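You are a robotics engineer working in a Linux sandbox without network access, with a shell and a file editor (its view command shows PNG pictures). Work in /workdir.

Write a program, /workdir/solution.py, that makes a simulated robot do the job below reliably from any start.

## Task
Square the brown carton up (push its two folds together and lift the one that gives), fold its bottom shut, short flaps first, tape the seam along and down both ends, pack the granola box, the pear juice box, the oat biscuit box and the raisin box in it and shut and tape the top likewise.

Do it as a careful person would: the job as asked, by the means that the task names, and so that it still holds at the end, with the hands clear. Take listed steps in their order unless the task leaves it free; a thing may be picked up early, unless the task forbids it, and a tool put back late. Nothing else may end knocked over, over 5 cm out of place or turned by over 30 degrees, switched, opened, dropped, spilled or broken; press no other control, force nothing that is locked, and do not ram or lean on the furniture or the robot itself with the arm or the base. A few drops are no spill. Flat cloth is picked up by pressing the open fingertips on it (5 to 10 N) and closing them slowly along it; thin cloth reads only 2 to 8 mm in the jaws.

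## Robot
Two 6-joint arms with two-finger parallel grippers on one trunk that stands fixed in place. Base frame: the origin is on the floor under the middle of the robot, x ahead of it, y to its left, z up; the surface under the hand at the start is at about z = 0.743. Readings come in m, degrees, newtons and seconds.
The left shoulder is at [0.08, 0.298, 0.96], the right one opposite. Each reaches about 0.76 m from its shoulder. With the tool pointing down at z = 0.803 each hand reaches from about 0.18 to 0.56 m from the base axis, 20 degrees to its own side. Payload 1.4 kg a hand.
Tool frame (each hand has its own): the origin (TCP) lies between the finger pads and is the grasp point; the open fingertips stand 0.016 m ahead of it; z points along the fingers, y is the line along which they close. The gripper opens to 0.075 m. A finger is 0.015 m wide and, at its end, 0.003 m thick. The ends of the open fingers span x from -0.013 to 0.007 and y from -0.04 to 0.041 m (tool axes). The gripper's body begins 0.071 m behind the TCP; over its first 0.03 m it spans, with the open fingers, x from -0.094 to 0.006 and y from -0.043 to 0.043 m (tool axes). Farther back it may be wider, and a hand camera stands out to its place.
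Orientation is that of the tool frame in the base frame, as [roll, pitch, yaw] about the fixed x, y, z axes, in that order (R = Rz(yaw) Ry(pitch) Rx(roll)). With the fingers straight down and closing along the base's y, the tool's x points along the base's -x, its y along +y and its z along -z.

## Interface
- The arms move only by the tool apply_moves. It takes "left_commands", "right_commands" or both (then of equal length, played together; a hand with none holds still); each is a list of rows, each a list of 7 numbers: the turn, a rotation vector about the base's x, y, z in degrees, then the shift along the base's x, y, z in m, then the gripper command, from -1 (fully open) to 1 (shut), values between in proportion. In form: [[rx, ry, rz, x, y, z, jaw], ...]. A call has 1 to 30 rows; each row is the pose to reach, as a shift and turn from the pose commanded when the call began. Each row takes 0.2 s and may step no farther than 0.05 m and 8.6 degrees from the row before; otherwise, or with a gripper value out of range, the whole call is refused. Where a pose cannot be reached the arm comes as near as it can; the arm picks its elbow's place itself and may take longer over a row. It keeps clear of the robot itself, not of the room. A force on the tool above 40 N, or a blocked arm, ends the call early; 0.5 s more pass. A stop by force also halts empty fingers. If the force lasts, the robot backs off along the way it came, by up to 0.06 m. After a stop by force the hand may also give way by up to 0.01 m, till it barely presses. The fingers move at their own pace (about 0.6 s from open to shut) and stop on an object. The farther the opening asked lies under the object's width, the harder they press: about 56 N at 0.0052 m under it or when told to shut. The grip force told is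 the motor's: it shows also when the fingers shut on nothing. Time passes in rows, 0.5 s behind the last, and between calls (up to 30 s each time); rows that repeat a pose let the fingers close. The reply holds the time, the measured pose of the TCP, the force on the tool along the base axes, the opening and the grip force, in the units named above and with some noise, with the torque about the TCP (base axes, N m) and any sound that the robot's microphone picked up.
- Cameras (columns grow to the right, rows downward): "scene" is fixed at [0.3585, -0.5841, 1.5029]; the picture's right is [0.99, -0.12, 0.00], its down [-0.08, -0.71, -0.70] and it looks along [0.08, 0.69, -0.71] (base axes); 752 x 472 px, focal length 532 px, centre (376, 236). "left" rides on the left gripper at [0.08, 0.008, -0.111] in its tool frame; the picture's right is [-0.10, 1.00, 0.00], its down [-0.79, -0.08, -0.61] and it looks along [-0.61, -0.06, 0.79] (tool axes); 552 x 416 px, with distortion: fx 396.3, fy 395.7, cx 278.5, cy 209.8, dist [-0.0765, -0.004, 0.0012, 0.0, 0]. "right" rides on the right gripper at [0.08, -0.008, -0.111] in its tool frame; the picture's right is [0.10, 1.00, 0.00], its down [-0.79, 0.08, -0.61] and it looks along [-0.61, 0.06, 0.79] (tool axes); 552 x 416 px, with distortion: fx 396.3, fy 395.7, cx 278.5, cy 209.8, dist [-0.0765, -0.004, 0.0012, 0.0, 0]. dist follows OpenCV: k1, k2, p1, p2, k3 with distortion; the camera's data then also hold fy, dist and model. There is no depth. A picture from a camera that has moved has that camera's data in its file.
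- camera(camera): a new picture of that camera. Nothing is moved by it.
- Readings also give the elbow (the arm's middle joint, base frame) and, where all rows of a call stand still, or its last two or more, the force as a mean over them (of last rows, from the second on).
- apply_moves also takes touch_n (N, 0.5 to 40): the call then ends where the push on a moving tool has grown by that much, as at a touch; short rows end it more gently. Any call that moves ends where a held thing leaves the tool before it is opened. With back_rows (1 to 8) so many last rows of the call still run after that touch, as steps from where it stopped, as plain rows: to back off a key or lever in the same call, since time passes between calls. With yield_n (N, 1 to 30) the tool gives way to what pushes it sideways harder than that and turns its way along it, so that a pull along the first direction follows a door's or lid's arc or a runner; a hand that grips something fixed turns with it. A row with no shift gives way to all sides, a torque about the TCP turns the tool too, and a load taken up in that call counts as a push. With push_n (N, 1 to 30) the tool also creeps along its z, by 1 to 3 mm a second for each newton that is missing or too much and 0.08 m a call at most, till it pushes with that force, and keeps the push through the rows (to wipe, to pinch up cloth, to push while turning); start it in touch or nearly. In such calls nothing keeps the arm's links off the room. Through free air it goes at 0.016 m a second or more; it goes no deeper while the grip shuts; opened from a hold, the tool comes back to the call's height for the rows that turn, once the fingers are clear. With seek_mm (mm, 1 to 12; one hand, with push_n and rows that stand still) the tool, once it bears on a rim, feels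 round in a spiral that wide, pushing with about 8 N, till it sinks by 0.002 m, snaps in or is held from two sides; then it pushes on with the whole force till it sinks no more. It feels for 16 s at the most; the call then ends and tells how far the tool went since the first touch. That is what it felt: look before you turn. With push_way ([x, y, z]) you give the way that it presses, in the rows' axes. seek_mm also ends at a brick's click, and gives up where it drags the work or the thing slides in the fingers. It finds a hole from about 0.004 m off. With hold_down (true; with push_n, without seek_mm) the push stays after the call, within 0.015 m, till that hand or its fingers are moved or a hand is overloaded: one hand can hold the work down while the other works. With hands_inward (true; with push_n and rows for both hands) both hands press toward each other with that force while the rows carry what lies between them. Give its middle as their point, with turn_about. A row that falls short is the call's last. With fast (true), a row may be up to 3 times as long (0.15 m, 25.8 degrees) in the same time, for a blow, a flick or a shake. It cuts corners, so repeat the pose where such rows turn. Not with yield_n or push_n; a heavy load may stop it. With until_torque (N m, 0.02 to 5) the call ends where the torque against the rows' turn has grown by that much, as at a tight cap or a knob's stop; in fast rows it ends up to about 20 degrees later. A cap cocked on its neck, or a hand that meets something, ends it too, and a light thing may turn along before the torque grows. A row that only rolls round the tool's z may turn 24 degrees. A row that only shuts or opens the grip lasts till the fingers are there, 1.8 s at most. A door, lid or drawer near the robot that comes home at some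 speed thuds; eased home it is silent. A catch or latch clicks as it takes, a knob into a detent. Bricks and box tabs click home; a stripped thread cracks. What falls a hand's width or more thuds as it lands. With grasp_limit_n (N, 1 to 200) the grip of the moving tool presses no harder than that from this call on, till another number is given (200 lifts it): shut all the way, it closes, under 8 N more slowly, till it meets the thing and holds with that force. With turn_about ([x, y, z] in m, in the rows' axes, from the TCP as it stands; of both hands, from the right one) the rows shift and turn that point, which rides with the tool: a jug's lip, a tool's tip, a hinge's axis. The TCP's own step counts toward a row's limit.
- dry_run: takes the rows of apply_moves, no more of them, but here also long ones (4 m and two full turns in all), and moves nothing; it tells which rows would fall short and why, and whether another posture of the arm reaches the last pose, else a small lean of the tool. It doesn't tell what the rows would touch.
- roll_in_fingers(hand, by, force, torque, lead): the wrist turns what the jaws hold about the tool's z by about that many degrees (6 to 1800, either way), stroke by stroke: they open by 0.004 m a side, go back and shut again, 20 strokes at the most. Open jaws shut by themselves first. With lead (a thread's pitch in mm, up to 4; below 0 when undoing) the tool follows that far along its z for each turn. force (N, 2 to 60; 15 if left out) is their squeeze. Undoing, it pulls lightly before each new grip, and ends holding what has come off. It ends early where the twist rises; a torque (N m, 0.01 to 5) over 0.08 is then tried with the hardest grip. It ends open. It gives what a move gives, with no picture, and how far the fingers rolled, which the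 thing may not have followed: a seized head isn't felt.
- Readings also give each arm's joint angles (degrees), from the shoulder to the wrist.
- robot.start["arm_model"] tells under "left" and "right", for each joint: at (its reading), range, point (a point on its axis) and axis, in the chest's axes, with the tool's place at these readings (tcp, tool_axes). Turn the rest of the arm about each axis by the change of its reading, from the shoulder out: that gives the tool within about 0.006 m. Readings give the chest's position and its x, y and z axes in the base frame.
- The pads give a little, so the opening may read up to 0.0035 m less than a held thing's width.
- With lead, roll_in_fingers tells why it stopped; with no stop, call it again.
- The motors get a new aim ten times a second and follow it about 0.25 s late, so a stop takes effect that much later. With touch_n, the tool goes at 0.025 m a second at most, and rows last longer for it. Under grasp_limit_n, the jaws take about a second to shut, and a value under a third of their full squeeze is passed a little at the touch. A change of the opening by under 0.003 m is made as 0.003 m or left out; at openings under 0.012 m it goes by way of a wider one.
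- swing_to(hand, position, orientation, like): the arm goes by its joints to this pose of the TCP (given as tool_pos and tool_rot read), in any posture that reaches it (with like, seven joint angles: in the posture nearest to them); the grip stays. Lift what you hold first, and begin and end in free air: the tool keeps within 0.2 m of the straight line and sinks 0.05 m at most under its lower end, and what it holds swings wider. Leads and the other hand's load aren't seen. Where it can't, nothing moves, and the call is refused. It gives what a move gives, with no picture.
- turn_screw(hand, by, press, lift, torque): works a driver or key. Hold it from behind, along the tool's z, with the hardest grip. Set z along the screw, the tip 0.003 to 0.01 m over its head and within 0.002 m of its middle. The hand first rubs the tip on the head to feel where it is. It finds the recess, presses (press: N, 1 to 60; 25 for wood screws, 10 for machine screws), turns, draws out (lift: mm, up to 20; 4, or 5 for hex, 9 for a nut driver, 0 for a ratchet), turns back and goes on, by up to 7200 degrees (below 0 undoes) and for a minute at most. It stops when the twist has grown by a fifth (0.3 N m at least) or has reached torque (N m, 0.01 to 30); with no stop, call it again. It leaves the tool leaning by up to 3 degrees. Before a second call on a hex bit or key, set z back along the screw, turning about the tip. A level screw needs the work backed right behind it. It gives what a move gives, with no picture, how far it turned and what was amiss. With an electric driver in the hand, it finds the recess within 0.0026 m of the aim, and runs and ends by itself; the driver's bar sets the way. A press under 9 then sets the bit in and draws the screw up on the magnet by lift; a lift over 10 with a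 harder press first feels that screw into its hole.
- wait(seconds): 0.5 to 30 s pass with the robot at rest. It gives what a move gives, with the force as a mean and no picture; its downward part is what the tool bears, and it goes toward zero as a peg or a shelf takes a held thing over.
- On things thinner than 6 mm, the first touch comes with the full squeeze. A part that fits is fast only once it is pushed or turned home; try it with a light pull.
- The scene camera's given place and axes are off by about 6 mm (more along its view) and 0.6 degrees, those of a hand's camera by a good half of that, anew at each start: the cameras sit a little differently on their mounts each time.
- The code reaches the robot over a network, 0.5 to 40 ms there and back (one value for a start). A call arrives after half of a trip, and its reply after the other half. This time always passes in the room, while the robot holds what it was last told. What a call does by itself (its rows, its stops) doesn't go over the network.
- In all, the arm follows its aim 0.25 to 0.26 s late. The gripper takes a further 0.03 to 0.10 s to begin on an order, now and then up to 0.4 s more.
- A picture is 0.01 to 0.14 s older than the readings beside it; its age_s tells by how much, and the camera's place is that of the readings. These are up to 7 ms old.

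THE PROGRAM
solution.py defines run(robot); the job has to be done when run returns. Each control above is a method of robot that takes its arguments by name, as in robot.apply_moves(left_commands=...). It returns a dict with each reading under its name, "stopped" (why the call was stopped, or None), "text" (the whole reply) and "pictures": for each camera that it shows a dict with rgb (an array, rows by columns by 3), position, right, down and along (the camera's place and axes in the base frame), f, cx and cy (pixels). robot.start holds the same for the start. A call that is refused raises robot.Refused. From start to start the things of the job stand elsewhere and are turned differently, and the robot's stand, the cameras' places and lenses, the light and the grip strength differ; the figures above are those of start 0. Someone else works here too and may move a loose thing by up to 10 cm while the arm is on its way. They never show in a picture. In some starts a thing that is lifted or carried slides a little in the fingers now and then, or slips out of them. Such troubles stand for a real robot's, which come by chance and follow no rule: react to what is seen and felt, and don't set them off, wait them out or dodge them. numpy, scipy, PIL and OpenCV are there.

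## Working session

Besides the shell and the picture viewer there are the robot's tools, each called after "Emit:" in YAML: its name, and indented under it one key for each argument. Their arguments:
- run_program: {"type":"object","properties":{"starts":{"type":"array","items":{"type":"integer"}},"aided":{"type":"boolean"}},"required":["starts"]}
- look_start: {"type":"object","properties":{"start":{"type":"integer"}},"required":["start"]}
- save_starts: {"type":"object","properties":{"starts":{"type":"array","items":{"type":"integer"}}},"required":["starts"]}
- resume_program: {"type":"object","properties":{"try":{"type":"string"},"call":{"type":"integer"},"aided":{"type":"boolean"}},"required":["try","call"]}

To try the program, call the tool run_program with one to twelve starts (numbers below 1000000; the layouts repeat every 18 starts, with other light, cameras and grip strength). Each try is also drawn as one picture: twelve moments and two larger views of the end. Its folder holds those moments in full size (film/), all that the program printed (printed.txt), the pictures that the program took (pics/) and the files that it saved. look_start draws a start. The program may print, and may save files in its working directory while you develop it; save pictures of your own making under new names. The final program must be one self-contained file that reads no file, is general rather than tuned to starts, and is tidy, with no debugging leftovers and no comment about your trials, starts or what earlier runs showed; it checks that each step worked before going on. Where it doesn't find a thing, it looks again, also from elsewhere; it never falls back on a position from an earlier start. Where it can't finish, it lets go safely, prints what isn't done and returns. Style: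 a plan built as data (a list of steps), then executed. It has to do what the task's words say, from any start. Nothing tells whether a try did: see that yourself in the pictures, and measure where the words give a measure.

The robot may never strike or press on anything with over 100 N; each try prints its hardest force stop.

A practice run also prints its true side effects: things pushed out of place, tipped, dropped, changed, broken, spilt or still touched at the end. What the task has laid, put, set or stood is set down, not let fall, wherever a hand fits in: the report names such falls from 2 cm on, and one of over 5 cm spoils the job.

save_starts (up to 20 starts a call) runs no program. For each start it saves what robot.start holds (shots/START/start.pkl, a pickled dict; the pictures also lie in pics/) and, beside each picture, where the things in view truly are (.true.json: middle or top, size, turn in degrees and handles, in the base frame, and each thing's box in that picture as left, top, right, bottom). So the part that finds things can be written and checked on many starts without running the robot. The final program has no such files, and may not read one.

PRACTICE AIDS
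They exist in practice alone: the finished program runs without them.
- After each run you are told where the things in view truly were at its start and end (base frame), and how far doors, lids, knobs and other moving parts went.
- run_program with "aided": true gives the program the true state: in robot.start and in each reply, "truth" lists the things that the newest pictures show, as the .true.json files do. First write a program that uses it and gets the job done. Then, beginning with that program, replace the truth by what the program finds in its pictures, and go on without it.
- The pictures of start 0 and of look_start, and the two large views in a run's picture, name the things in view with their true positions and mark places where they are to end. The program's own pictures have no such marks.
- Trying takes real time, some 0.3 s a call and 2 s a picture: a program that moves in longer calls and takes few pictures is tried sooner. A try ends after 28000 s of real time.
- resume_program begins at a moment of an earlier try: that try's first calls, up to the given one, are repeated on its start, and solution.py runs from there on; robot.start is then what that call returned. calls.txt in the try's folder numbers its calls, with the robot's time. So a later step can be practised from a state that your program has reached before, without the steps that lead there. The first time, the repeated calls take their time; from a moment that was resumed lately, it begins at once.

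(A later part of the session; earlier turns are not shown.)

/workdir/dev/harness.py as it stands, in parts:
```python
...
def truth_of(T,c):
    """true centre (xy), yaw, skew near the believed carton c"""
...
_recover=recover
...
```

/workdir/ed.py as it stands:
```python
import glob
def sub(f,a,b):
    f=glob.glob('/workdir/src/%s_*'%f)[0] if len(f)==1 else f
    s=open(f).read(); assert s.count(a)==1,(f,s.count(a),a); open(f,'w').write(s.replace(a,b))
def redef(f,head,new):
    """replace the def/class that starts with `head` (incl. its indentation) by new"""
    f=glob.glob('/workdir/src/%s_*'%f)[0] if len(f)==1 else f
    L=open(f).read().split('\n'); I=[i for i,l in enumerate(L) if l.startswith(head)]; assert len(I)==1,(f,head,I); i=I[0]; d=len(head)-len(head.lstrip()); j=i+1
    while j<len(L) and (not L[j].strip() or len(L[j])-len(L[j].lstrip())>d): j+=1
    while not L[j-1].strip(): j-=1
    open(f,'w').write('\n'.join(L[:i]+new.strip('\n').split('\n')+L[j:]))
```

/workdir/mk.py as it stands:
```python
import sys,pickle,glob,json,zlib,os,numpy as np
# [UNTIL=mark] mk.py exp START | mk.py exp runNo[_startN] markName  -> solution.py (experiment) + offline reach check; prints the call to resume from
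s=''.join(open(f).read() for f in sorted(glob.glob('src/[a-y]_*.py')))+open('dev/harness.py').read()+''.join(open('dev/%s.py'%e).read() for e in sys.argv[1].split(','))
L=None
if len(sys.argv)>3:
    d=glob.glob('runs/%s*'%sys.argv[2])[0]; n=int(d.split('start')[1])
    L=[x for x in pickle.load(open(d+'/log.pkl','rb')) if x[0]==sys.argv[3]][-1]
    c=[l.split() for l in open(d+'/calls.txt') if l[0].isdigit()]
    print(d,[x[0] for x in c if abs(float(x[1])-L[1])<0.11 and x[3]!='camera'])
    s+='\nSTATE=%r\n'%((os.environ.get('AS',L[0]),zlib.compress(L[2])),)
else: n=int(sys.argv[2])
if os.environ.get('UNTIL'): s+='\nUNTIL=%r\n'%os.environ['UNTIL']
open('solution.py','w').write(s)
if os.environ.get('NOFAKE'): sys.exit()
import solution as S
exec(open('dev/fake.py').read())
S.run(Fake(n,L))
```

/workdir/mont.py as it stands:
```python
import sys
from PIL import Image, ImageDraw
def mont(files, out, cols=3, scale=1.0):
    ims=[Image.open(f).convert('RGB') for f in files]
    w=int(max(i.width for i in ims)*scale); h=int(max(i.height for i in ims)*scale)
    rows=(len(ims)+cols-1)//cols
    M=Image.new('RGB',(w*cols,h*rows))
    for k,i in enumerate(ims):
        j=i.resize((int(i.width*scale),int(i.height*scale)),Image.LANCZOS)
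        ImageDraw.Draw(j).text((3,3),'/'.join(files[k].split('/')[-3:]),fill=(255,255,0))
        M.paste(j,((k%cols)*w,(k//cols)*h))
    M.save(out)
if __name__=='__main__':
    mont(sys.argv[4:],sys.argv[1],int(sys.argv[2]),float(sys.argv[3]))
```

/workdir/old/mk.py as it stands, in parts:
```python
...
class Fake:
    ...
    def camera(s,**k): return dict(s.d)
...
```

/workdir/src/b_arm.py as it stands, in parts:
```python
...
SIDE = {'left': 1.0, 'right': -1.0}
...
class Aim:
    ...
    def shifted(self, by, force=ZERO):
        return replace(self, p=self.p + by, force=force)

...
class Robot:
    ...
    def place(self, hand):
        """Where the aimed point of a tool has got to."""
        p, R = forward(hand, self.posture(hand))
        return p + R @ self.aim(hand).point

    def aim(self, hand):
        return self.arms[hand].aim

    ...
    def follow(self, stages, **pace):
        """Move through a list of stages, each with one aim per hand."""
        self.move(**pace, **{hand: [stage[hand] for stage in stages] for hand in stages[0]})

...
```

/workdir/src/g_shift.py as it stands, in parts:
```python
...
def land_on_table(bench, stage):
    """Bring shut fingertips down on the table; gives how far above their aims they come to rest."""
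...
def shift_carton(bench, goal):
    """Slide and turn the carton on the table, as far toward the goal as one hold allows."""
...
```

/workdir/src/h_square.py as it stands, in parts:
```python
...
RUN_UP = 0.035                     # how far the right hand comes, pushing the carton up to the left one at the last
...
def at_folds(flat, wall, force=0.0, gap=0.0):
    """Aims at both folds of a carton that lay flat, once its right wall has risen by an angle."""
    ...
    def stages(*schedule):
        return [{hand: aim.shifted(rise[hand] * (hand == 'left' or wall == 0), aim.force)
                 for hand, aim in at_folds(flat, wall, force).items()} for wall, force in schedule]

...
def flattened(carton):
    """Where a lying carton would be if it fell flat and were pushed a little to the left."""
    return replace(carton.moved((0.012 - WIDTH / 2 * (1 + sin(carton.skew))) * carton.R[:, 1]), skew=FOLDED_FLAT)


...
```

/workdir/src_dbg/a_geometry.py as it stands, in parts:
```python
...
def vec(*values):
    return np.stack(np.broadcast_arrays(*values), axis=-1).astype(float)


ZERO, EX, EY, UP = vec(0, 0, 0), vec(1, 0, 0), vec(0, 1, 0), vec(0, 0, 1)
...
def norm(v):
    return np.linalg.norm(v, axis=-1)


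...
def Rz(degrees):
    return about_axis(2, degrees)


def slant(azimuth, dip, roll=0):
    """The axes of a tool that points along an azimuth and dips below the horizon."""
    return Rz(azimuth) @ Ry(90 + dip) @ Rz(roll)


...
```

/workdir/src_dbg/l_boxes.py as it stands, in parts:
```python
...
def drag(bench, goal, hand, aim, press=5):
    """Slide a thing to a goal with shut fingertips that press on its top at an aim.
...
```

```bash
cd /workdir; sed -n 1,135p src/b_arm.py | grep -n -A14 "def rows_to\|def lean_for\|def friction" | cut -c1-150 | head -70; cat > dev/s1.py <<'E'

def spring_open(robot, stages):
    def say(w):
        r=robot; T={}
        if not r.api.fake: r.api.camera(camera='scene'); T=r.api.now
        print(w,*['%s F %s T %s miss %s drag %s |'%(h[0],np.round(r.reply[h+'_wrist_force']),np.round(r.reply[h+'_torque'],1),((r.place(h)-r.aim(h).p)*1000).round(),r.arms[h].drag.round(1)) for h in SIDE],'span %.0f'%(1000*norm(r.place('left')-r.place('right'))),truth_of(T,_B.carton).get('wall'))
    say('landed')
    robot.follow(stages(*((0, force) for force in np.linspace(0, 8, 14))), step=0.004); say('closed')
    for f in (10,18,24,27,30):
        robot.follow(stages((8,f)),step=0.012); say(f)
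    raise KeyError
E
AS=survey NOFAKE=1 python3 mk.py p,s1 109_start53 rec2
```

```text
72:def lean_for(hand, q, force, point):
73-    """How far the soft joints must be aimed past q to exert a force at a point of the tool."""
74-    shoulder, elbow, wrist, knuckle, R = joint_places(hand, q)
75-    at = knuckle + R @ (WRIST_TO_TCP + point)
76-    across = Rz(q[0])[:, 1]
77-    axes = np.array([UP, across, across, across, R @ Rz(-q[5])[:, 0], R[:, 2]])
78-    places = np.array([ARM_BASE[hand], shoulder, elbow, wrist, knuckle, knuckle])
79-    return np.degrees(np.cross(axes, at - places) @ force / STIFFNESS)
80-
81-
82:def friction(q):
83-    """The degrees by which each joint trails; the shoulder trails more as the arm reaches out."""
84-    return vec(0.35, 0.88 + 0.95 * sin(q[1]), 0.95, 0.75, 0.6, 0.5)
85-
86-
87-def hand_balls(opening):
88-    """Balls that cover the hand and its camera: x, y, z in the tool frame, radius, and leeway for touching."""
89-    half = opening / 2
90-    paired = np.array([(-0.003, half + 0.001, 0.009, 0.007, 0.03), (-0.010, half + 0.003, -0.012, 0.012, 0.014),
91-                       (-0.020, 0.7 * half + 0.008, -0.038, 0.020, 0.007),
92-                       (-0.016, 0.021, -0.082, 0.024, 0), (-0.071, 0.021, -0.086, 0.024, 0)])
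93-    single = [(-0.044, 0, -0.125, 0.036, 0), (0.082, 0, -0.122, 0.027, 0), (0.03, 0, -0.13, 0.014, 0)]
94-    return np.vstack([paired, paired * (1, -1, 1, 1, 1), single])
95-
96-
--
121:    def rows_to(self, goal, step, turn):
122-        shift, angle = norm(goal.p - self.tcp - self.R @ goal.point), norm(to_rotvec(goal.R @ self.R.T))
123-        return max(1, math.ceil(max(shift / step, angle / turn, norm(goal.force - self.force) / 4) - 1e-6))
124-
125-
126-class Arm:
127-    """What is known of one arm: its aim, its last command and what it carries."""
128-
129-    def __init__(self, hand):
130-        self.hand = hand
131-        self.opening = FULL_OPENING
132-        self.offsets = np.zeros(6)                 # of the joints, from their readings
133-        self.aim = self.q = self.command = self.drag = self.trim = None
134-        self.weight = self.weight_at = self.load_balls = None
135-        self.carry()
runs/109_start53 ['93']
```

```bash
cd /workdir; python3 mont.py v/a.png 3 0.62 runs/109_start92/film/08* runs/109_start92/film/09* runs/109_start92/film/10*
```

```text
(no output)
```

View /workdir/v/a.png

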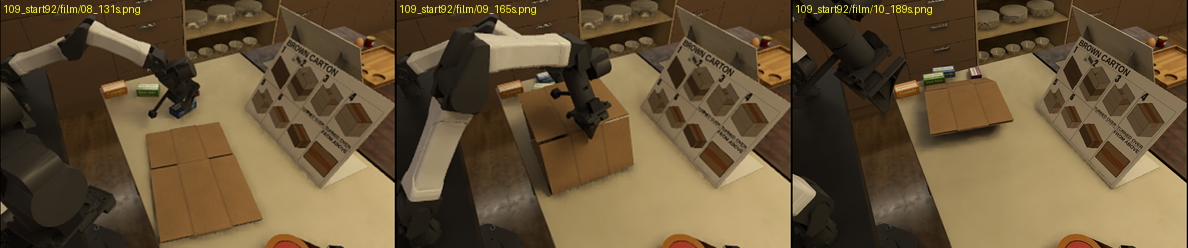

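Emit:
resume_program:
  try: "109_start53"
  call: 93
  aided: true

```text
start 53: the program ran to its end; ended at 193 s after 16 calls; force stops 2, the hardest at 40 N; side effects: bp carton is still touched; bp carton right is still touched; picture: runs/110_start53/film.png
truly, at the start (base frame, m): brown carton middle [0.449, -0.088, 0.745], turned -69.0 degrees; granola box middle [0.242, 0.072, 0.762], turned -106.0 degrees; brown carton inside top [0.408, -0.104, 0.832], turned -69.0 degrees; pear juice box middle [0.348, 0.309, 0.762], turned -173.0 degrees; oat biscuit box middle [0.485, 0.124, 0.759], turned 19.0 degrees; raisin box middle [0.484, 0.244, 0.756], turned -112.0 degrees; brown carton left bottom flap middle [0.353, -0.087, 0.752], turned to 0.0 degrees (shut 90.0, open 0.0); brown carton front bottom flap middle [0.362, -0.122, 0.745], turned to 0.0 degrees (shut 90.0, open 0.0); brown carton left wall middle [0.437, -0.055, 0.752], turned to 2.0 degrees (shut 90.0, open 0.0); brown carton back bottom flap middle [0.423, -0.28, 0.755], turned to 0.0 degrees (shut 90.0, open 0.0); brown carton right bottom flap middle [0.439, -0.311, 0.748], turned to -0.0 degrees (shut 90.0, open 0.0); brown carton back wall middle [0.511, -0.246, 0.755], turned to 178.0 degrees (shut 90.0, open 0.0); brown carton left top flap middle [0.521, -0.023, 0.752], turned to 0.0 degrees (shut 90.0, open 0.0); brown carton front top flap middle [0.537, -0.054, 0.745], turned to 0.0 degrees (shut 90.0, open 0.0); brown carton back top flap middle [0.598, -0.212, 0.755], turned to 0.0 degrees (shut 90.0, open 0.0)
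truly, at the end (base frame, m): brown carton middle [0.445, 0.005, 0.746], turned -90.0 degrees; granola box middle [0.242, 0.072, 0.762], turned -106.0 degrees; brown carton inside top [0.4, 0.004, 0.832], turned -90.0 degrees; pear juice box middle [0.348, 0.309, 0.762], turned -173.0 degrees; oat biscuit box middle [0.494, 0.371, 0.759], turned 9.0 degrees; raisin box middle [0.471, 0.271, 0.756], turned 177.0 degrees; brown carton left wall middle [0.444, 0.04, 0.755], turned to 3.6 degrees (shut 90.0, open 0.0); brown carton left bottom flap middle [0.354, 0.039, 0.755], turned to -0.0 degrees (shut 90.0, open 0.0); brown carton back wall middle [0.446, -0.165, 0.76], turned to 176.4 degrees (shut 90.0, open 0.0); brown carton right bottom flap middle [0.356, -0.201, 0.751], turned to 0.3 degrees (shut 90.0, open 0.0); brown carton left top flap middle [0.534, 0.041, 0.755], turned to 0.0 degrees (shut 90.0, open 0.0); brown carton front bottom flap middle [0.351, 0.004, 0.746], turned to 0.5 degrees (shut 90.0, open 0.0); brown carton back bottom flap middle [0.352, -0.166, 0.76], turned to 0.0 degrees (shut 90.0, open 0.0); brown carton back top flap middle [0.54, -0.164, 0.76], turned to -0.0 degrees (shut 90.0, open 0.0); brown carton front top flap middle [0.538, 0.005, 0.746], turned to 0.1 degrees (shut 90.0, open 0.0); red tape gun middle [0.509, -0.533, 0.773], turned -10.0 degrees
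truly, parts that move: brown carton left bottom flap turns from 90 (shut) to 0 (open) degrees: 0 at the start, 0 to 0 on the way, -0 at the end; brown carton front bottom flap turns from 90 (shut) to 0 (open) degrees: 0 at the start, 0 to 0.5 on the way, 0.5 at the end; brown carton left wall turns from 90 (shut) to 0 (open) degrees: 2 at the start, 2 to 3.6 on the way, 3.6 at the end; brown carton back bottom flap turns from 90 (shut) to 0 (open) degrees: 0 at the start, 0 to 0 on the way, 0 at the end; brown carton right bottom flap turns from 90 (shut) to 0 (open) degrees: -0 at the start, -0 to 0.3 on the way, 0.3 at the end; brown carton back wall turns from 90 (shut) to 0 (open) degrees: 178 at the start, 176.4 to 178 on the way, 176.4 at the end; brown carton left top flap turns from 90 (shut) to 0 (open) degrees: 0 at the start, 0 to 0 on the way, 0 at the end; brown carton front top flap turns from 90 (shut) to 0 (open) degrees: 0 at the start, 0 to 0.1 on the way, 0.1 at the end
```

```bash
cd /workdir; cut -c1-260 runs/110*/out.txt | head -12
```

```text
  > choose_station (0.45 -0.09 0) -> (0.45 -0.09 0) spare 0.033 
landed l F [-7.  6. 12.] T [ 0.1  0.1 -0.1] miss [-5. -1. 15.] drag [ 0.4  1.6 -1.  -0.8  0.6 -0.5] | r F [-1. -2. 12.] T [-0.1  0.1  0. ] miss [-2. -1. 15.] drag [-0.4  1.6  1.  -0.8 -0.6  0.5] | span 448 2.0
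closed l F [5. 5. 2.] T [0. 0. 0.] miss [-6. -3.  2.] drag [ 0.4 -1.5  1.   0.8  0.6 -0.5] | r F [ 2. -7.  1.] T [-0.2  0.   0. ] miss [-4.  4.  3.] drag [ 0.4 -1.6  1.   0.8 -0.6  0.5] | span 407 2.0
10 l F [5. 9. 4.] T [-0.1  0.   0. ] miss [-7. -3.  2.] drag [ 0.4 -1.5  1.   0.8  0.6 -0.5] | r F [  5. -10.  -2.] T [0.  0.1 0.1] miss [-2.  5. -1.] drag [ 0.4 -1.5  1.  -0.8  0.6  0.5] | span 405 2.0
18 l F [ 3. 15.  4.] T [ 0.2 -0.   0.1] miss [-8. -5.  2.] drag [ 0.4 -1.5  1.   0.8  0.6 -0.5] | r F [  3. -17.  -2.] T [-0.2  0.   0. ] miss [-1.  8. -0.] drag [ 0.4 -1.5  1.  -0.8  0.6  0.5] | span 400 2.0
24 l F [ 0. 19.  4.] T [ 0.3 -0.   0.1] miss [-9. -6.  3.] drag [ 0.4 -1.5  1.   0.8  0.6 -0.5] | r F [  2. -22.  -2.] T [-0.2  0.   0. ] miss [-2. 10. -0.] drag [ 0.4 -1.5  1.  -0.8  0.6  0.5] | span 396 2.0
27 l F [ 3. 24.  3.] T [ 0.3 -0.   0.1] miss [-9. -7.  3.] drag [ 0.4 -1.5  1.   0.8  0.6 -0.5] | r F [  3. -25.   0.] T [-0.4  0.   0.1] miss [-1. 11. -0.] drag [ 0.4 -1.5  1.  -0.8  0.6  0.5] | span 394 2.0
30 l F [ 1. 24.  4.] T [ 0.4 -0.   0.2] miss [-10.  -8.   3.] drag [ 0.4 -1.5  1.   0.8  0.6 -0.5] | r F [  3. -26.  -2.] T [-0.5 -0.  -0. ] miss [-1. 12. -1.] drag [ 0.4 -1.5  1.  -0.8  0.6  0.5] | span 392 3.6
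  File "solution.py", line 1454, in square_up
    raise_walls(bench, flat)
  File "solution.py", line 1414, in raise_walls
    spring_open(robot, stages)
```

```bash
cd /workdir; tail -n 26 runs/110*/calls.txt | cut -c1-200 | grep -v camera; tail -3 runs/110*/out.txt | cut -c1-200; cat runs/110*/printed.txt | head; grep -h "passed its limit" runs/10[19]*/out.txt runs/09*/out.txt | grep '!!' | cut -c1-600 | head -5; grep -v "apply_moves$\|camera$\|wait$" runs/109_start53/calls.txt | head -8 | cut -c1-250
```

```text
84 149.4 s apply_moves
85 150.5 s apply_moves
86 153.7 s apply_moves
87 159.1 s apply_moves
88 161.7 s apply_moves
89 162.4 s swing_to
90 163.2 s swing_to
91 165.3 s apply_moves
92 167.4 s apply_moves
93 172.4 s apply_moves
94 177.6 s apply_moves
95 178.8 s apply_moves
96 181.9 s apply_moves
98 187.3 s apply_moves
100 188.2 s apply_moves
102 189.6 s apply_moves
104 190.7 s apply_moves
106 191.7 s apply_moves
108 192.6 s apply_moves
KeyError

== mark end 192.6 cpu 1
   !! 394.0 apply_moves ['stopped in row 13 (right hand): the force on the tool passed its limit at 51 N (the readings are from after the stop); the commanded pose is now the measured one']
   !! 1690.5 apply_moves ['stopped in row 10 (left hand): the force on the tool passed its limit at 42 N (the readings are from after the stop); the commanded pose is now the measured one']
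   !! 1770.7 apply_moves ['stopped in row 10 (left hand): the force on the tool passed its limit at 41 N (the readings are from after the stop); the commanded pose is now the measured one']
   !! 1858.2 apply_moves ['stopped in row 10 (left hand): the force on the tool passed its limit at 42 N (the readings are from after the stop); the commanded pose is now the measured one']
   !! 1941.9 apply_moves ['stopped in row 10 (left hand): the force on the tool passed its limit at 43 N (the readings are from after the stop); the commanded pose is now the measured one']
61 106.8 s swing_to
62 107.6 s swing_to
89 162.4 s swing_to
90 163.2 s swing_to
102 192.2 s swing_to
103 192.9 s swing_to
115 220.4 s swing_to
116 221.1 s swing_to
```

```bash
cd /workdir; sed -i 's/for f in (10,18,24,27,30):/for f in (10,24,27,30,30,30,30,30):/; s/ drag %s |/ |/; s/,r.arms\[h\].drag.round(1))/)/' dev/s1.py; AS=survey NOFAKE=1 python3 mk.py p,s1 109_start53 rec2
```

```text
runs/109_start53 ['93']
```

Emit:
resume_program:
  try: "109_start53"
  call: 93
  aided: true

```text
start 53: the program ran to its end; ended at 361 s after 134 calls; force stops 3, the hardest at 40 N; side effects: bp carton is still touched; bp carton right is still touched; picture: runs/111_start53/film.png
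truly, at the start (base frame, m): brown carton middle [0.449, -0.088, 0.745], turned -69.0 degrees; granola box middle [0.242, 0.072, 0.762], turned -106.0 degrees; brown carton inside top [0.408, -0.104, 0.832], turned -69.0 degrees; pear juice box middle [0.348, 0.309, 0.762], turned -173.0 degrees; oat biscuit box middle [0.485, 0.124, 0.759], turned 19.0 degrees; raisin box middle [0.484, 0.244, 0.756], turned -112.0 degrees; brown carton left bottom flap middle [0.353, -0.087, 0.752], turned to 0.0 degrees (shut 90.0, open 0.0); brown carton front bottom flap middle [0.362, -0.122, 0.745], turned to 0.0 degrees (shut 90.0, open 0.0); brown carton left wall middle [0.437, -0.055, 0.752], turned to 2.0 degrees (shut 90.0, open 0.0); brown carton back bottom flap middle [0.423, -0.28, 0.755], turned to 0.0 degrees (shut 90.0, open 0.0); brown carton right bottom flap middle [0.439, -0.311, 0.748], turned to -0.0 degrees (shut 90.0, open 0.0); brown carton back wall middle [0.511, -0.246, 0.755], turned to 178.0 degrees (shut 90.0, open 0.0); brown carton left top flap middle [0.521, -0.023, 0.752], turned to 0.0 degrees (shut 90.0, open 0.0); brown carton front top flap middle [0.537, -0.054, 0.745], turned to 0.0 degrees (shut 90.0, open 0.0); brown carton back top flap middle [0.598, -0.212, 0.755], turned to 0.0 degrees (shut 90.0, open 0.0)
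truly, at the end (base frame, m): granola box middle [0.242, 0.072, 0.762], turned -106.0 degrees; pear juice box middle [0.348, 0.309, 0.762], turned -173.0 degrees; oat biscuit box middle [0.494, 0.371, 0.759], turned 9.0 degrees; raisin box middle [0.596, 0.289, 0.756], turned -150.0 degrees; brown carton left wall middle [0.435, 0.074, 0.755], turned to 3.6 degrees (shut 90.0, open 0.0); brown carton left bottom flap middle [0.346, 0.069, 0.755], turned to -0.1 degrees (shut 90.0, open 0.0); brown carton right bottom flap middle [0.358, -0.171, 0.751], turned to 0.3 degrees (shut 90.0, open 0.0); brown carton back wall middle [0.446, -0.131, 0.76], turned to 176.4 degrees (shut 90.0, open 0.0); brown carton left top flap middle [0.525, 0.078, 0.756], turned to 0.1 degrees (shut 90.0, open 0.0); brown carton front bottom flap middle [0.344, 0.033, 0.746], turned to 0.5 degrees (shut 90.0, open 0.0); brown carton back bottom flap middle [0.353, -0.136, 0.76], turned to 0.1 degrees (shut 90.0, open 0.0); brown carton back top flap middle [0.54, -0.126, 0.761], turned to 0.0 degrees (shut 90.0, open 0.0); brown carton front top flap middle [0.531, 0.043, 0.746], turned to 0.0 degrees (shut 90.0, open 0.0); red tape gun middle [0.509, -0.533, 0.773], turned -10.0 degrees; leaflet middle [0.764, -0.084, 0.876], turned -83.0 degrees
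truly, parts that move: brown carton left bottom flap turns from 90 (shut) to 0 (open) degrees: 0 at the start, -0.1 to 0 on the way, -0.1 at the end; brown carton front bottom flap turns from 90 (shut) to 0 (open) degrees: 0 at the start, 0 to 0.5 on the way, 0.5 at the end; brown carton left wall turns from 90 (shut) to 0 (open) degrees: 2 at the start, 2 to 3.6 on the way, 3.6 at the end; brown carton back bottom flap turns from 90 (shut) to 0 (open) degrees: 0 at the start, 0 to 0.1 on the way, 0.1 at the end; brown carton right bottom flap turns from 90 (shut) to 0 (open) degrees: -0 at the start, -0 to 0.4 on the way, 0.3 at the end; brown carton back wall turns from 90 (shut) to 0 (open) degrees: 178 at the start, 176.4 to 178 on the way, 176.4 at the end; brown carton left top flap turns from 90 (shut) to 0 (open) degrees: 0 at the start, 0 to 0.1 on the way, 0.1 at the end; brown carton front top flap turns from 90 (shut) to 0 (open) degrees: 0 at the start, 0 to 0.1 on the way, 0 at the end
```

```bash
cd /workdir; cut -c1-260 runs/111*/out.txt | head -16; tail -n 12 runs/111*/calls.txt | grep -v camera
```

```text
  > choose_station (0.45 -0.09 0) -> (0.45 -0.09 0) spare 0.033 
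landed l F [-8.  7. 13.] T [ 0.1  0.  -0.1] miss [-7. -1. 15.] | r F [-3. -2. 12.] T [-0.2  0.1  0. ] miss [-2. -0. 15.] | span 448 2.0
closed l F [3. 6. 3.] T [ 0. -0.  0.] miss [-9. -2.  2.] | r F [ 1. -7.  1.] T [-0.2  0.   0. ] miss [-5.  5.  3.] | span 407 2.0
10 l F [4. 9. 5.] T [0. 0. 0.] miss [-9. -3.  2.] | r F [  5. -10.  -2.] T [0.  0.1 0. ] miss [-2.  5.  0.] | span 405 2.0
24 l F [ 3. 20.  5.] T [0.3 0.1 0.1] miss [-11.  -6.   3.] | r F [  3. -22.  -1.] T [-0.3  0.1  0. ] miss [-2. 10. -0.] | span 396 2.0
27 l F [ 2. 23.  5.] T [0.4 0.  0. ] miss [-11.  -7.   3.] | r F [  3. -25.  -1.] T [-0.3  0.1  0. ] miss [-1. 11. -0.] | span 395 2.0
30 l F [ 2. 25.  6.] T [0.4 0.  0.1] miss [-12.  -8.   4.] | r F [  4. -24.  -2.] T [-0.6  0.   0.1] miss [-2. 12. -1.] | span 392 3.6
   !! 192.5 apply_moves ['stopped in row 1 (left hand): the force on the tool passed its limit at 40 N (the readings are from after the stop); the commanded pose is now the measured one']
square the carton up: the arms have stopped: stopped in row 1 (left hand): the force on the tool passed its limit at 40 N (the readings are from after the stop); the commanded pose is now the measured one
== mark fail1 194.0 cpu 1
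   see#9 t=203 [ 0.446 -0.08 ] yaw -1 skew -88 n0 f0 l0 r0 sup 0.78/95 | err [ 1.  1. -7.] 0 wall 2.0 
== mark rec1 203.2 cpu 1
  > choose_station (0.45 -0.08 -1) -> (0.45 -0.08 -1) spare 0.020 
  > pick_up raisin box (0.47 0.27 -4) off 0.000 dip 90
   spot True rais -0,3,-0 | z -6
   spot True rais 2,4,0 | z -6
216 356.4 s apply_moves
218 357.3 s apply_moves
220 358.3 s apply_moves
222 359.2 s apply_moves
224 360.2 s apply_moves
226 361.1 s apply_moves
```

```bash
cd /workdir; cat > dev/s2.py <<'E'

def main(B,done):
    robot=B.robot
    base=[(8,10),(8,20),(8,25),(8,28)]+[(8,30)]*10
    low=[(4,10),(4,20),(4,25),(4,28)]+[(4,30)]*8+[(5,30),(6,30),(7,29),(8,28),(8,28)]
    VARS=[('base',base,None,7),('low',low,None,7),('d3',base,None,2),('d12',base,None,12),('steep',base,(-65,60,-70),7),('r90',base,(-80,42,-90),7)]
    for name,sched,tool,down in VARS*3:
        if B.carton.place[1]>-0.085 or abs(B.carton.yaw)>8:
            shift_carton(B,replace(B.carton,place=vec(0.45,-0.15,B.z),yaw=0.0))
        flat=flattened(B.carton)
        def folds(wall,force=0.0,gap=0.0):
            s=at_folds(flat,wall,force,gap); a=s['left']
            s['left']=replace(a,R=Rz(flat.yaw)@slant(*tool) if tool else a.R,force=a.force+(7-down)*UP); return s
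        try:
            rise=land_on_table(B,folds(0,gap=RUN_UP))
            def stages(*schedule):
                return [{hand: aim.shifted(rise[hand] * (hand == 'left' or wall == 0), aim.force) for hand, aim in folds(wall, force).items()} for wall, force in schedule]
            robot.follow(stages(*((0, force) for force in np.linspace(0, 8, 14))), step=0.004)
            robot.follow(stages(*sched),step=0.012)
            r=robot; r.api.camera(camera='scene'); T=r.api.now
            print('RES',name,*['%s F %s miss %s |'%(h[0],np.round(r.reply[h+'_wrist_force']),((r.place(h)-r.aim(h).p)*1000).round()) for h in SIDE],'span %.0f'%(1000*norm(r.place('left')-r.place('right'))),truth_of(T,B.carton).get('wall'))
            robot.follow(stages((8,10),(0,6),(0,0)),step=0.012)
        except Failed as e: print('RES',name,str(e)[23:100])
        _recover(B)
E
AS=survey python3 mk.py p,s2 109_start53 rec2
```

```text
runs/109_start53 ['93']
kinematics ok, cpu 3
```

Emit:
resume_program:
  try: "109_start53"
  call: 93
  aided: true

```text
start 53: the program ran to its end; ended at 790 s after 286 calls; force stops 9, the hardest at 40 N; side effects: none; picture: runs/112_start53/film.png
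truly, at the start (base frame, m): brown carton middle [0.449, -0.088, 0.745], turned -69.0 degrees; granola box middle [0.242, 0.072, 0.762], turned -106.0 degrees; brown carton inside top [0.408, -0.104, 0.832], turned -69.0 degrees; pear juice box middle [0.348, 0.309, 0.762], turned -173.0 degrees; oat biscuit box middle [0.485, 0.124, 0.759], turned 19.0 degrees; raisin box middle [0.484, 0.244, 0.756], turned -112.0 degrees; brown carton left bottom flap middle [0.353, -0.087, 0.752], turned to 0.0 degrees (shut 90.0, open 0.0); brown carton front bottom flap middle [0.362, -0.122, 0.745], turned to 0.0 degrees (shut 90.0, open 0.0); brown carton left wall middle [0.437, -0.055, 0.752], turned to 2.0 degrees (shut 90.0, open 0.0); brown carton back bottom flap middle [0.423, -0.28, 0.755], turned to 0.0 degrees (shut 90.0, open 0.0); brown carton right bottom flap middle [0.439, -0.311, 0.748], turned to -0.0 degrees (shut 90.0, open 0.0); brown carton back wall middle [0.511, -0.246, 0.755], turned to 178.0 degrees (shut 90.0, open 0.0); brown carton left top flap middle [0.521, -0.023, 0.752], turned to 0.0 degrees (shut 90.0, open 0.0); brown carton front top flap middle [0.537, -0.054, 0.745], turned to 0.0 degrees (shut 90.0, open 0.0); brown carton back top flap middle [0.598, -0.212, 0.755], turned to 0.0 degrees (shut 90.0, open 0.0)
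truly, at the end (base frame, m): brown carton middle [0.444, -0.036, 0.745], turned -90.0 degrees; granola box middle [0.242, 0.072, 0.762], turned -106.0 degrees; brown carton inside top [0.399, -0.036, 0.832], turned -90.0 degrees; pear juice box middle [0.348, 0.309, 0.762], turned -173.0 degrees; oat biscuit box middle [0.494, 0.371, 0.759], turned 9.0 degrees; raisin box middle [0.471, 0.271, 0.756], turned 177.0 degrees; brown carton back bottom flap middle [0.351, -0.206, 0.755], turned to -0.1 degrees (shut 90.0, open 0.0); brown carton right bottom flap middle [0.355, -0.241, 0.749], turned to 0.5 degrees (shut 90.0, open 0.0); brown carton back wall middle [0.445, -0.206, 0.755], turned to 178.0 degrees (shut 90.0, open 0.0); brown carton right wall middle [0.445, -0.241, 0.748], turned to 2.0 degrees (shut 90.0, open 0.0); brown carton front bottom flap middle [0.35, -0.036, 0.746], turned to 0.5 degrees (shut 90.0, open 0.0); brown carton left bottom flap middle [0.354, -0.001, 0.752], turned to -0.2 degrees (shut 90.0, open 0.0); brown carton back top flap middle [0.538, -0.206, 0.755], turned to 0.2 degrees (shut 90.0, open 0.0); brown carton left wall middle [0.444, -0.001, 0.752], turned to 2.0 degrees (shut 90.0, open 0.0)
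truly, parts that move: brown carton left bottom flap turns from 90 (shut) to 0 (open) degrees: 0 at the start, -0.3 to 0.1 on the way, -0.2 at the end; brown carton front bottom flap turns from 90 (shut) to 0 (open) degrees: 0 at the start, 0 to 0.8 on the way, 0.5 at the end; brown carton left wall turns from 90 (shut) to 0 (open) degrees: 2 at the start, 2 to 4.1 on the way, 2 at the end; brown carton back bottom flap turns from 90 (shut) to 0 (open) degrees: 0 at the start, -0.2 to 0.1 on the way, -0.1 at the end; brown carton right bottom flap turns from 90 (shut) to 0 (open) degrees: -0 at the start, -0 to 0.5 on the way, 0.5 at the end; brown carton back wall turns from 90 (shut) to 0 (open) degrees: 178 at the start, 175.9 to 178 on the way, 178 at the end; brown carton left top flap turns from 90 (shut) to 0 (open) degrees: 0 at the start, 0 to 0.3 on the way, 0.2 at the end; brown carton front top flap turns from 90 (shut) to 0 (open) degrees: 0 at the start, 0 to 0.1 on the way, 0 at the end
```

```bash
cd /workdir; grep -v "see#\|!!" runs/112*/out.txt | cut -c1-200 | head -40
```

```text
RES base stopped in row 14 (left hand): the force on the tool passed its limit at 40 N
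  > plan_shift (0.44 -0.08 1) -> (0.45 -0.15 0)
RES low stopped in row 13 (left hand): the force on the tool passed its limit at 40 N
RES d3 stopped in row 13 (left hand): the force on the tool passed its limit at 40 N
RES d12 l F [ 3. 26.  8.] miss [-13.  -7.   3.] | r F [  3. -27.  -2.] miss [ 0. 14.  1.] | span 392 3.9
RES steep l F [ 0. 26.  4.] miss [-6. -9.  4.] | r F [  4. -28.  -1.] miss [-2. 13. -1.] | span 390 2.0
RES r90 l F [ 1. 26.  3.] miss [-7. -5.  3.] | r F [  4. -27.  -2.] miss [-2. 14.  1.] | span 393 2.0
  > plan_shift (0.45 -0.08 1) -> (0.45 -0.15 0)
RES base stopped in row 17 (left hand): the force on the tool passed its limit at 40 N
RES low l F [ 2. 24.  5.] miss [-11.  -6.   4.] | r F [  4. -26.  -1.] miss [-3. 14.  0.] | span 392 4.1
RES d3 l F [ 3. 25. -1.] miss [-11.  -9.   5.] | r F [  3. -27.  -1.] miss [-1. 12. -2.] | span 391 3.2
RES d12 stopped in row 11 (left hand): the force on the tool passed its limit at 40 N
RES steep l F [ 2. 27.  3.] miss [-5. -8.  4.] | r F [  5. -28.  -2.] miss [-3. 14.  0.] | span 390 2.0
  > plan_shift (0.44 -0.08 2) -> (0.45 -0.15 0)
RES r90 l F [ 1. 25.  4.] miss [-8. -6.  3.] | r F [  4. -28.  -3.] miss [ 0. 15.  0.] | span 392 2.0
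RES base stopped in row 15 (left hand): the force on the tool passed its limit at 40 N
RES low stopped in row 14 (left hand): the force on the tool passed its limit at 40 N
RES d3 stopped in row 15 (left hand): the force on the tool passed its limit at 40 N
RES d12 stopped in row 11 (left hand): the force on the tool passed its limit at 40 N
  > plan_shift (0.44 -0.08 1) -> (0.45 -0.15 0)
RES steep l F [ 2. 26.  3.] miss [ -5. -10.   5.] | r F [  4. -29.  -3.] miss [-3. 13. -1.] | span 389 2.0
RES r90 l F [ 1. 26.  5.] miss [-8. -6.  3.] | r F [  2. -28.  -1.] miss [-2. 15. -1.] | span 392 3.6
== mark end 790.4 cpu 7
```

```bash
cd /workdir; python3 - <<'E'
exec(open('ed.py').read())
s=open('dev/s2.py').read()
a=s.index("    low="); b=s.index("        if B.carton.place[1]")
s=s[:a]+"""    def up(F): return [(8,10),(8,20),(8,25),(8,28)]+[(8,f) for f in range(29,F)]+[(8,F)]*8
    VARS=[('base26',[(8,10),(8,20),(8,24)]+[(8,26)]*15,None,7),('steep33',up(33),(-65,60,-70),7),('r90_33',up(33),(-80,42,-90),7),('vert33',up(33),(-75,80,-80),7),('r0_33',up(33),(-85,55,0),7)]
    for name,sched,tool,down in VARS*3:
"""+s[b:]
open('dev/s2.py','w').write(s)
E
AS=survey V=1500 python3 mk.py p,s2 109_start53 rec2 | cut -c1-100 | tail -7
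```

```text
RES base26 l F [-0.  0. -2.] miss [0. 0. 0.] | r F [ 2. -1. -1.] miss [-0.  0.  0.] | span 413 2.0
RES steep33 l F [-0.  0. -2.] miss [-0.  0. -0.] | r F [ 2. -1. -1.] miss [-0.  0.  0.] | span 413 2
RES r90_33 l F [-0.  0. -2.] miss [ 0.  0. -0.] | r F [ 2. -1. -1.] miss [-0.  0.  0.] | span 413 2.
RES vert33 l F [-0.  0. -2.] miss [-0.  0.  0.] | r F [ 2. -1. -1.] miss [-0.  0.  0.] | span 413 2.
RES r0_33 l F [-0.  0. -2.] miss [0. 0. 0.] | r F [ 2. -1. -1.] miss [-0.  0.  0.] | span 413 2.0
== mark end 681.3 cpu 3
```

Emit:
resume_program:
  try: "109_start53"
  call: 93
  aided: true

```text
start 53: the program ran to its end; ended at 690 s after 231 calls; force stops 0; side effects: none; picture: runs/113_start53/film.png
truly, at the start (base frame, m): brown carton middle [0.449, -0.088, 0.745], turned -69.0 degrees; granola box middle [0.242, 0.072, 0.762], turned -106.0 degrees; brown carton inside top [0.408, -0.104, 0.832], turned -69.0 degrees; pear juice box middle [0.348, 0.309, 0.762], turned -173.0 degrees; oat biscuit box middle [0.485, 0.124, 0.759], turned 19.0 degrees; raisin box middle [0.484, 0.244, 0.756], turned -112.0 degrees; brown carton left bottom flap middle [0.353, -0.087, 0.752], turned to 0.0 degrees (shut 90.0, open 0.0); brown carton front bottom flap middle [0.362, -0.122, 0.745], turned to 0.0 degrees (shut 90.0, open 0.0); brown carton left wall middle [0.437, -0.055, 0.752], turned to 2.0 degrees (shut 90.0, open 0.0); brown carton back bottom flap middle [0.423, -0.28, 0.755], turned to 0.0 degrees (shut 90.0, open 0.0); brown carton right bottom flap middle [0.439, -0.311, 0.748], turned to -0.0 degrees (shut 90.0, open 0.0); brown carton back wall middle [0.511, -0.246, 0.755], turned to 178.0 degrees (shut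 90.0, open 0.0); brown carton left top flap middle [0.521, -0.023, 0.752], turned to 0.0 degrees (shut 90.0, open 0.0); brown carton front top flap middle [0.537, -0.054, 0.745], turned to 0.0 degrees (shut 90.0, open 0.0); brown carton back top flap middle [0.598, -0.212, 0.755], turned to 0.0 degrees (shut 90.0, open 0.0)
truly, at the end (base frame, m): brown carton middle [0.448, 0.011, 0.745], turned -91.0 degrees; granola box middle [0.242, 0.072, 0.762], turned -106.0 degrees; brown carton inside top [0.403, 0.012, 0.832], turned -91.0 degrees; pear juice box middle [0.348, 0.309, 0.762], turned -173.0 degrees; oat biscuit box middle [0.494, 0.371, 0.759], turned 9.0 degrees; raisin box middle [0.471, 0.271, 0.756], turned 177.0 degrees; brown carton back bottom flap middle [0.35, -0.157, 0.755], turned to 0.1 degrees (shut 90.0, open 0.0); brown carton right bottom flap middle [0.353, -0.192, 0.748], turned to 0.1 degrees (shut 90.0, open 0.0); brown carton back wall middle [0.444, -0.159, 0.755], turned to 178.0 degrees (shut 90.0, open 0.0); brown carton right wall middle [0.443, -0.194, 0.748], turned to 2.0 degrees (shut 90.0, open 0.0); brown carton left bottom flap middle [0.358, 0.048, 0.752], turned to 0.1 degrees (shut 90.0, open 0.0); brown carton front bottom flap middle [0.354, 0.013, 0.746], turned to 0.2 degrees (shut 90.0, open 0.0); brown carton left wall middle [0.448, 0.046, 0.752], turned to 2.0 degrees (shut 90.0, open 0.0); brown carton back top flap middle [0.538, -0.161, 0.755], turned to 0.0 degrees (shut 90.0, open 0.0)
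truly, parts that move: brown carton left bottom flap turns from 90 (shut) to 0 (open) degrees: 0 at the start, 0 to 0.1 on the way, 0.1 at the end; brown carton front bottom flap turns from 90 (shut) to 0 (open) degrees: 0 at the start, 0 to 0.3 on the way, 0.2 at the end; brown carton left wall turns from 90 (shut) to 0 (open) degrees: 2 at the start, 2 to 4.3 on the way, 2 at the end; brown carton back bottom flap turns from 90 (shut) to 0 (open) degrees: 0 at the start, 0 to 0.1 on the way, 0.1 at the end; brown carton right bottom flap turns from 90 (shut) to 0 (open) degrees: -0 at the start, -0 to 0.2 on the way, 0.1 at the end; brown carton back wall turns from 90 (shut) to 0 (open) degrees: 178 at the start, 175.7 to 178 on the way, 178 at the end; brown carton left top flap turns from 90 (shut) to 0 (open) degrees: 0 at the start, 0 to 0.1 on the way, 0.1 at the end; brown carton front top flap turns from 90 (shut) to 0 (open) degrees: 0 at the start, 0 to 0.1 on the way, 0.1 at the end
```

```bash
cd /workdir; grep -v "see#\|!!\|plan_sh" runs/113*/out.txt | cut -c1-200 | head -40
```

```text
RES base26 l F [ 1. 23.  4.] miss [-12.  -7.   3.] | r F [  4. -24.  -2.] miss [ 0. 11. -1.] | span 395 2.0
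RES steep33 l F [ 2. 29.  4.] miss [ -6. -11.   5.] | r F [  3. -31.  -2.] miss [-2. 15. -0.] | span 387 2.0
RES r90_33 l F [ 4. 29.  4.] miss [-6. -5.  4.] | r F [  0. -30.  -1.] miss [-3. 17. -0.] | span 391 2.0
RES vert33 l F [ 0. 28.  3.] miss [ -3. -11.   4.] | r F [  0. -31.  -2.] miss [-4. 16. -0.] | span 386 2.0
RES r0_33 l F [-1. 29.  4.] miss [ -4. -11.   5.] | r F [  1. -30.  -2.] miss [-6. 17.  1.] | span 384 2.0
RES base26 l F [ 3. 22.  4.] miss [-10.  -6.   4.] | r F [  5. -25.  -2.] miss [-0. 13.  0.] | span 394 2.0
RES steep33 l F [ 1. 29.  2.] miss [ -5. -10.   5.] | r F [  3. -30.  -2.] miss [-3. 15.  0.] | span 387 3.7
RES r90_33 l F [ 2. 30.  3.] miss [-9. -6.  3.] | r F [  4. -31.  -1.] miss [-1. 15.  1.] | span 390 4.3
RES vert33 l F [-5. 29.  2.] miss [ -2. -11.   4.] | r F [  2. -30.  -2.] miss [-6. 15. -1.] | span 387 2.0
RES r0_33 l F [-0. 29.  4.] miss [ -4. -11.   5.] | r F [  4. -29.  -2.] miss [-6. 16. -1.] | span 386 2.0
RES base26 l F [ 2. 21.  3.] miss [-8. -6.  4.] | r F [  3. -25.  -2.] miss [-1. 12. -0.] | span 394 2.0
RES steep33 l F [ 2. 29.  4.] miss [-5. -9.  5.] | r F [  3. -31.  -2.] miss [-2. 16. -1.] | span 387 2.0
RES r90_33 l F [ 2. 28.  3.] miss [-7. -6.  3.] | r F [  3. -30.  -1.] miss [-3. 16. -0.] | span 390 3.6
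RES vert33 stopped in row 19 (left hand): the arm was blocked (hand on something outside
RES r0_33 l F [-1. 28.  3.] miss [ -5. -11.   4.] | r F [  3. -30.  -2.] miss [-5. 16. -1.] | span 386 2.0
== mark end 690.4 cpu 6
```

```bash
cd /workdir; for d in runs/09[0238]_* runs/101_* runs/088* runs/089*; do echo -n "${d:5} "; grep -h "^     pressed\|^     raised\|no give\|passed its limit.*\]" $d/out.txt | sed -E 's/^ +(pressed|raised).* span ([0-9]+) .* ([^ ]+)$/\1:\2:\3/; s/.*!!.*row ([0-9]+) .(l|r).*limit at ([0-9]+).*/STOP\1\2\3/; s/ +no give at /NG/' | head -6 | tr '\n' ' '; echo; done 2>/dev/null | cut -c1-150
```

```text
090_start11 pressed:391:2.6 raised:384:29.1 
090_start12 pressed:383:5.2 raised:379:33.8 
090_start16 pressed:405:4.7 raised:399:33.3 
090_start3 
090_start4 pressed:386:5.9 raised:380:34.4 
090_start6 pressed:391:4.0 raised:386:33.4 
092_start11 pressed:395:2.0 raised:403:2.0 NG30 pressed:390:18.2 raised:379:43.1 
092_start16 pressed:387:6.0 raised:383:34.5 
092_start19 pressed:388:5.5 raised:385:34.0 STOP6l40 
092_start21 pressed:392:4.1 raised:387:34.1 
092_start3 pressed:393:4.4 raised:388:34.1 
092_start58 pressed:392:4.3 raised:387:33.7 
093_start19 pressed:389:5.9 raised:385:34.0 
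093_start21 pressed:391:4.6 raised:388:33.7 
093_start23 STOP8r40 STOP8r40 pressed:388:5.7 raised:385:33.9 
093_start29 pressed:384:6.3 raised:382:35.8 
093_start3 STOP11l40 pressed:393:4.3 raised:388:34.0 
093_start4 pressed:390:5.0 raised:385:34.9 
098_start10 pressed:388:4.5 raised:385:34.2 
098_start11 
098_start13 pressed:387:4.1 raised:480:2.0 NG30 pressed:405:2.0 raised:477:2.0 NG33 
098_start15 pressed:391:4.7 raised:385:34.4 
098_start25 
098_start7 pressed:395:7.3 raised:385:39.1 
101_start11 STOP13r51 raised:385:37.0 STOP10l42 STOP10l41 STOP10l42 STOP10l43 
101_start15 raised:385:35.2 
101_start21 raised:388:33.7 
101_start23 raised:385:34.3 
101_start25 raised:386:36.1 
101_start7 raised:386:37.0 
088_start106 
088_start11 
088_start21 
088_start29 
088_start7 
088_start89 
088_start92 
089_start11 
089_start12 
089_start16 pressed:405:4.8 raised:399:33.4 
089_start3 
089_start4 
089_start6 
```

```bash
cd /workdir; python3 - <<'E'
s=open('dev/s2.py').read()
a=s.index("    def up("); b=s.index("        if B.carton.place[1]")
s=s[:a]+"""    def up(l,*F): return [(l,f) for f in (10,20,25,28)+F]
    VARS=[('pulse8',up(8,31,31,24,20,20),None,7),('l8_28',up(8,*[28]*9),None,7)]*3+[('l14_30',up(14,*[30]*9),None,7),('l14_24',up(14,*[24]*5),None,7),('r90_l14_33',up(14,31,*[33]*9),(-80,42,-90),7)]*3
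    for name,sched,tool,down in VARS:
"""+s[b:]
open('dev/s2.py','w').write(s)
E
AS=survey NOFAKE=1 python3 mk.py p,s2 109_start53 rec2
```

```text
runs/109_start53 ['93']
```

Emit:
resume_program:
  try: "109_start53"
  call: 93
  aided: true

```text
start 53: the program ran to its end; ended at 680 s after 231 calls; force stops 6, the hardest at 40 N; side effects: none; picture: runs/114_start53/film.png
truly, at the start (base frame, m): brown carton middle [0.449, -0.088, 0.745], turned -69.0 degrees; granola box middle [0.242, 0.072, 0.762], turned -106.0 degrees; brown carton inside top [0.408, -0.104, 0.832], turned -69.0 degrees; pear juice box middle [0.348, 0.309, 0.762], turned -173.0 degrees; oat biscuit box middle [0.485, 0.124, 0.759], turned 19.0 degrees; raisin box middle [0.484, 0.244, 0.756], turned -112.0 degrees; brown carton left bottom flap middle [0.353, -0.087, 0.752], turned to 0.0 degrees (shut 90.0, open 0.0); brown carton front bottom flap middle [0.362, -0.122, 0.745], turned to 0.0 degrees (shut 90.0, open 0.0); brown carton left wall middle [0.437, -0.055, 0.752], turned to 2.0 degrees (shut 90.0, open 0.0); brown carton back bottom flap middle [0.423, -0.28, 0.755], turned to 0.0 degrees (shut 90.0, open 0.0); brown carton right bottom flap middle [0.439, -0.311, 0.748], turned to -0.0 degrees (shut 90.0, open 0.0); brown carton back wall middle [0.511, -0.246, 0.755], turned to 178.0 degrees (shut 90.0, open 0.0); brown carton left top flap middle [0.521, -0.023, 0.752], turned to 0.0 degrees (shut 90.0, open 0.0); brown carton front top flap middle [0.537, -0.054, 0.745], turned to 0.0 degrees (shut 90.0, open 0.0); brown carton back top flap middle [0.598, -0.212, 0.755], turned to 0.0 degrees (shut 90.0, open 0.0)
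truly, at the end (base frame, m): brown carton middle [0.451, -0.023, 0.745], turned -91.0 degrees; granola box middle [0.242, 0.072, 0.762], turned -106.0 degrees; brown carton inside top [0.407, -0.022, 0.832], turned -91.0 degrees; pear juice box middle [0.348, 0.309, 0.762], turned -173.0 degrees; oat biscuit box middle [0.494, 0.371, 0.759], turned 9.0 degrees; raisin box middle [0.471, 0.271, 0.756], turned 177.0 degrees; brown carton back bottom flap middle [0.355, -0.192, 0.755], turned to 0.1 degrees (shut 90.0, open 0.0); brown carton right bottom flap middle [0.359, -0.227, 0.749], turned to 0.3 degrees (shut 90.0, open 0.0); brown carton back wall middle [0.449, -0.193, 0.755], turned to 178.0 degrees (shut 90.0, open 0.0); brown carton right wall middle [0.449, -0.228, 0.748], turned to 2.0 degrees (shut 90.0, open 0.0); brown carton front bottom flap middle [0.358, -0.022, 0.746], turned to 0.5 degrees (shut 90.0, open 0.0); brown carton left bottom flap middle [0.362, 0.013, 0.752], turned to -0.2 degrees (shut 90.0, open 0.0); brown carton back top flap middle [0.543, -0.194, 0.755], turned to 0.1 degrees (shut 90.0, open 0.0); brown carton left wall middle [0.452, 0.012, 0.752], turned to 2.0 degrees (shut 90.0, open 0.0)
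truly, parts that move: brown carton left bottom flap turns from 90 (shut) to 0 (open) degrees: 0 at the start, -0.4 to 0.1 on the way, -0.2 at the end; brown carton front bottom flap turns from 90 (shut) to 0 (open) degrees: 0 at the start, 0 to 1 on the way, 0.5 at the end; brown carton left wall turns from 90 (shut) to 0 (open) degrees: 2 at the start, 2 to 10.2 on the way, 2 at the end; brown carton back bottom flap turns from 90 (shut) to 0 (open) degrees: 0 at the start, 0 to 0.2 on the way, 0.1 at the end; brown carton right bottom flap turns from 90 (shut) to 0 (open) degrees: -0 at the start, -0 to 0.5 on the way, 0.3 at the end; brown carton back wall turns from 90 (shut) to 0 (open) degrees: 178 at the start, 169.8 to 178 on the way, 178 at the end; brown carton left top flap turns from 90 (shut) to 0 (open) degrees: 0 at the start, 0 to 0.2 on the way, 0.2 at the end; brown carton front top flap turns from 90 (shut) to 0 (open) degrees: 0 at the start, 0 to 0.2 on the way, 0.1 at the end
```

```bash
cd /workdir; grep -v "see#\|!!\|plan_sh" runs/114*/out.txt | cut -c1-200 | head -40
```

```text
RES pulse8 l F [ 2. 17.  4.] miss [-12.  -5.   3.] | r F [  5. -17.  -2.] miss [ 0.  9. -1.] | span 398 3.8
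RES l8_28 stopped in row 13 (left hand): the force on the tool passed its limit at 40 N
RES pulse8 stopped in row 14 (left hand): the force on the tool passed its limit at 40 N
RES l8_28 stopped in row 13 (left hand): the force on the tool passed its limit at 40 N
RES pulse8 stopped in row 13 (left hand): the force on the tool passed its limit at 40 N
RES l8_28 l F [ 4. 24.  2.] miss [-10.  -6.   3.] | r F [  4. -25.  -1.] miss [ 2. 12.  1.] | span 394 2.0
RES l14_30 stopped in row 15 (left hand): the force on the tool passed its limit at 40 N
RES l14_24 l F [ 1. 20.  4.] miss [-10.  -6.   3.] | r F [  3. -23.  -1.] miss [3. 9. 1.] | span 395 2.0
RES r90_l14_33 l F [ 2. 28.  3.] miss [-9. -7.  3.] | r F [  3. -31.   0.] miss [ 1. 13. -0.] | span 390 2.0
RES l14_30 stopped in row 13 (left hand): the force on the tool passed its limit at 40 N
RES l14_24 l F [-1. 22.  4.] miss [-9. -5.  3.] | r F [  5. -23.   0.] miss [1. 9. 1.] | span 396 2.0
RES r90_l14_33 l F [ 2. 29.  3.] miss [-7. -6.  3.] | r F [  4. -31.  -1.] miss [-3. 13. -0.] | span 391 2.0
RES l14_30 l F [ 2. 27.  4.] miss [-12.  -7.   4.] | r F [  2. -28.   1.] miss [ 2. 12.  0.] | span 390 10.2
RES l14_24 l F [ 2. 22.  4.] miss [-9. -5.  4.] | r F [  3. -23.   0.] miss [ 3. 11. -0.] | span 394 9.9
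RES r90_l14_33 l F [ 2. 28.  3.] miss [-9. -7.  3.] | r F [  4. -32.  -0.] miss [-1. 12.  0.] | span 390 2.0
== mark end 680.1 cpu 5
```

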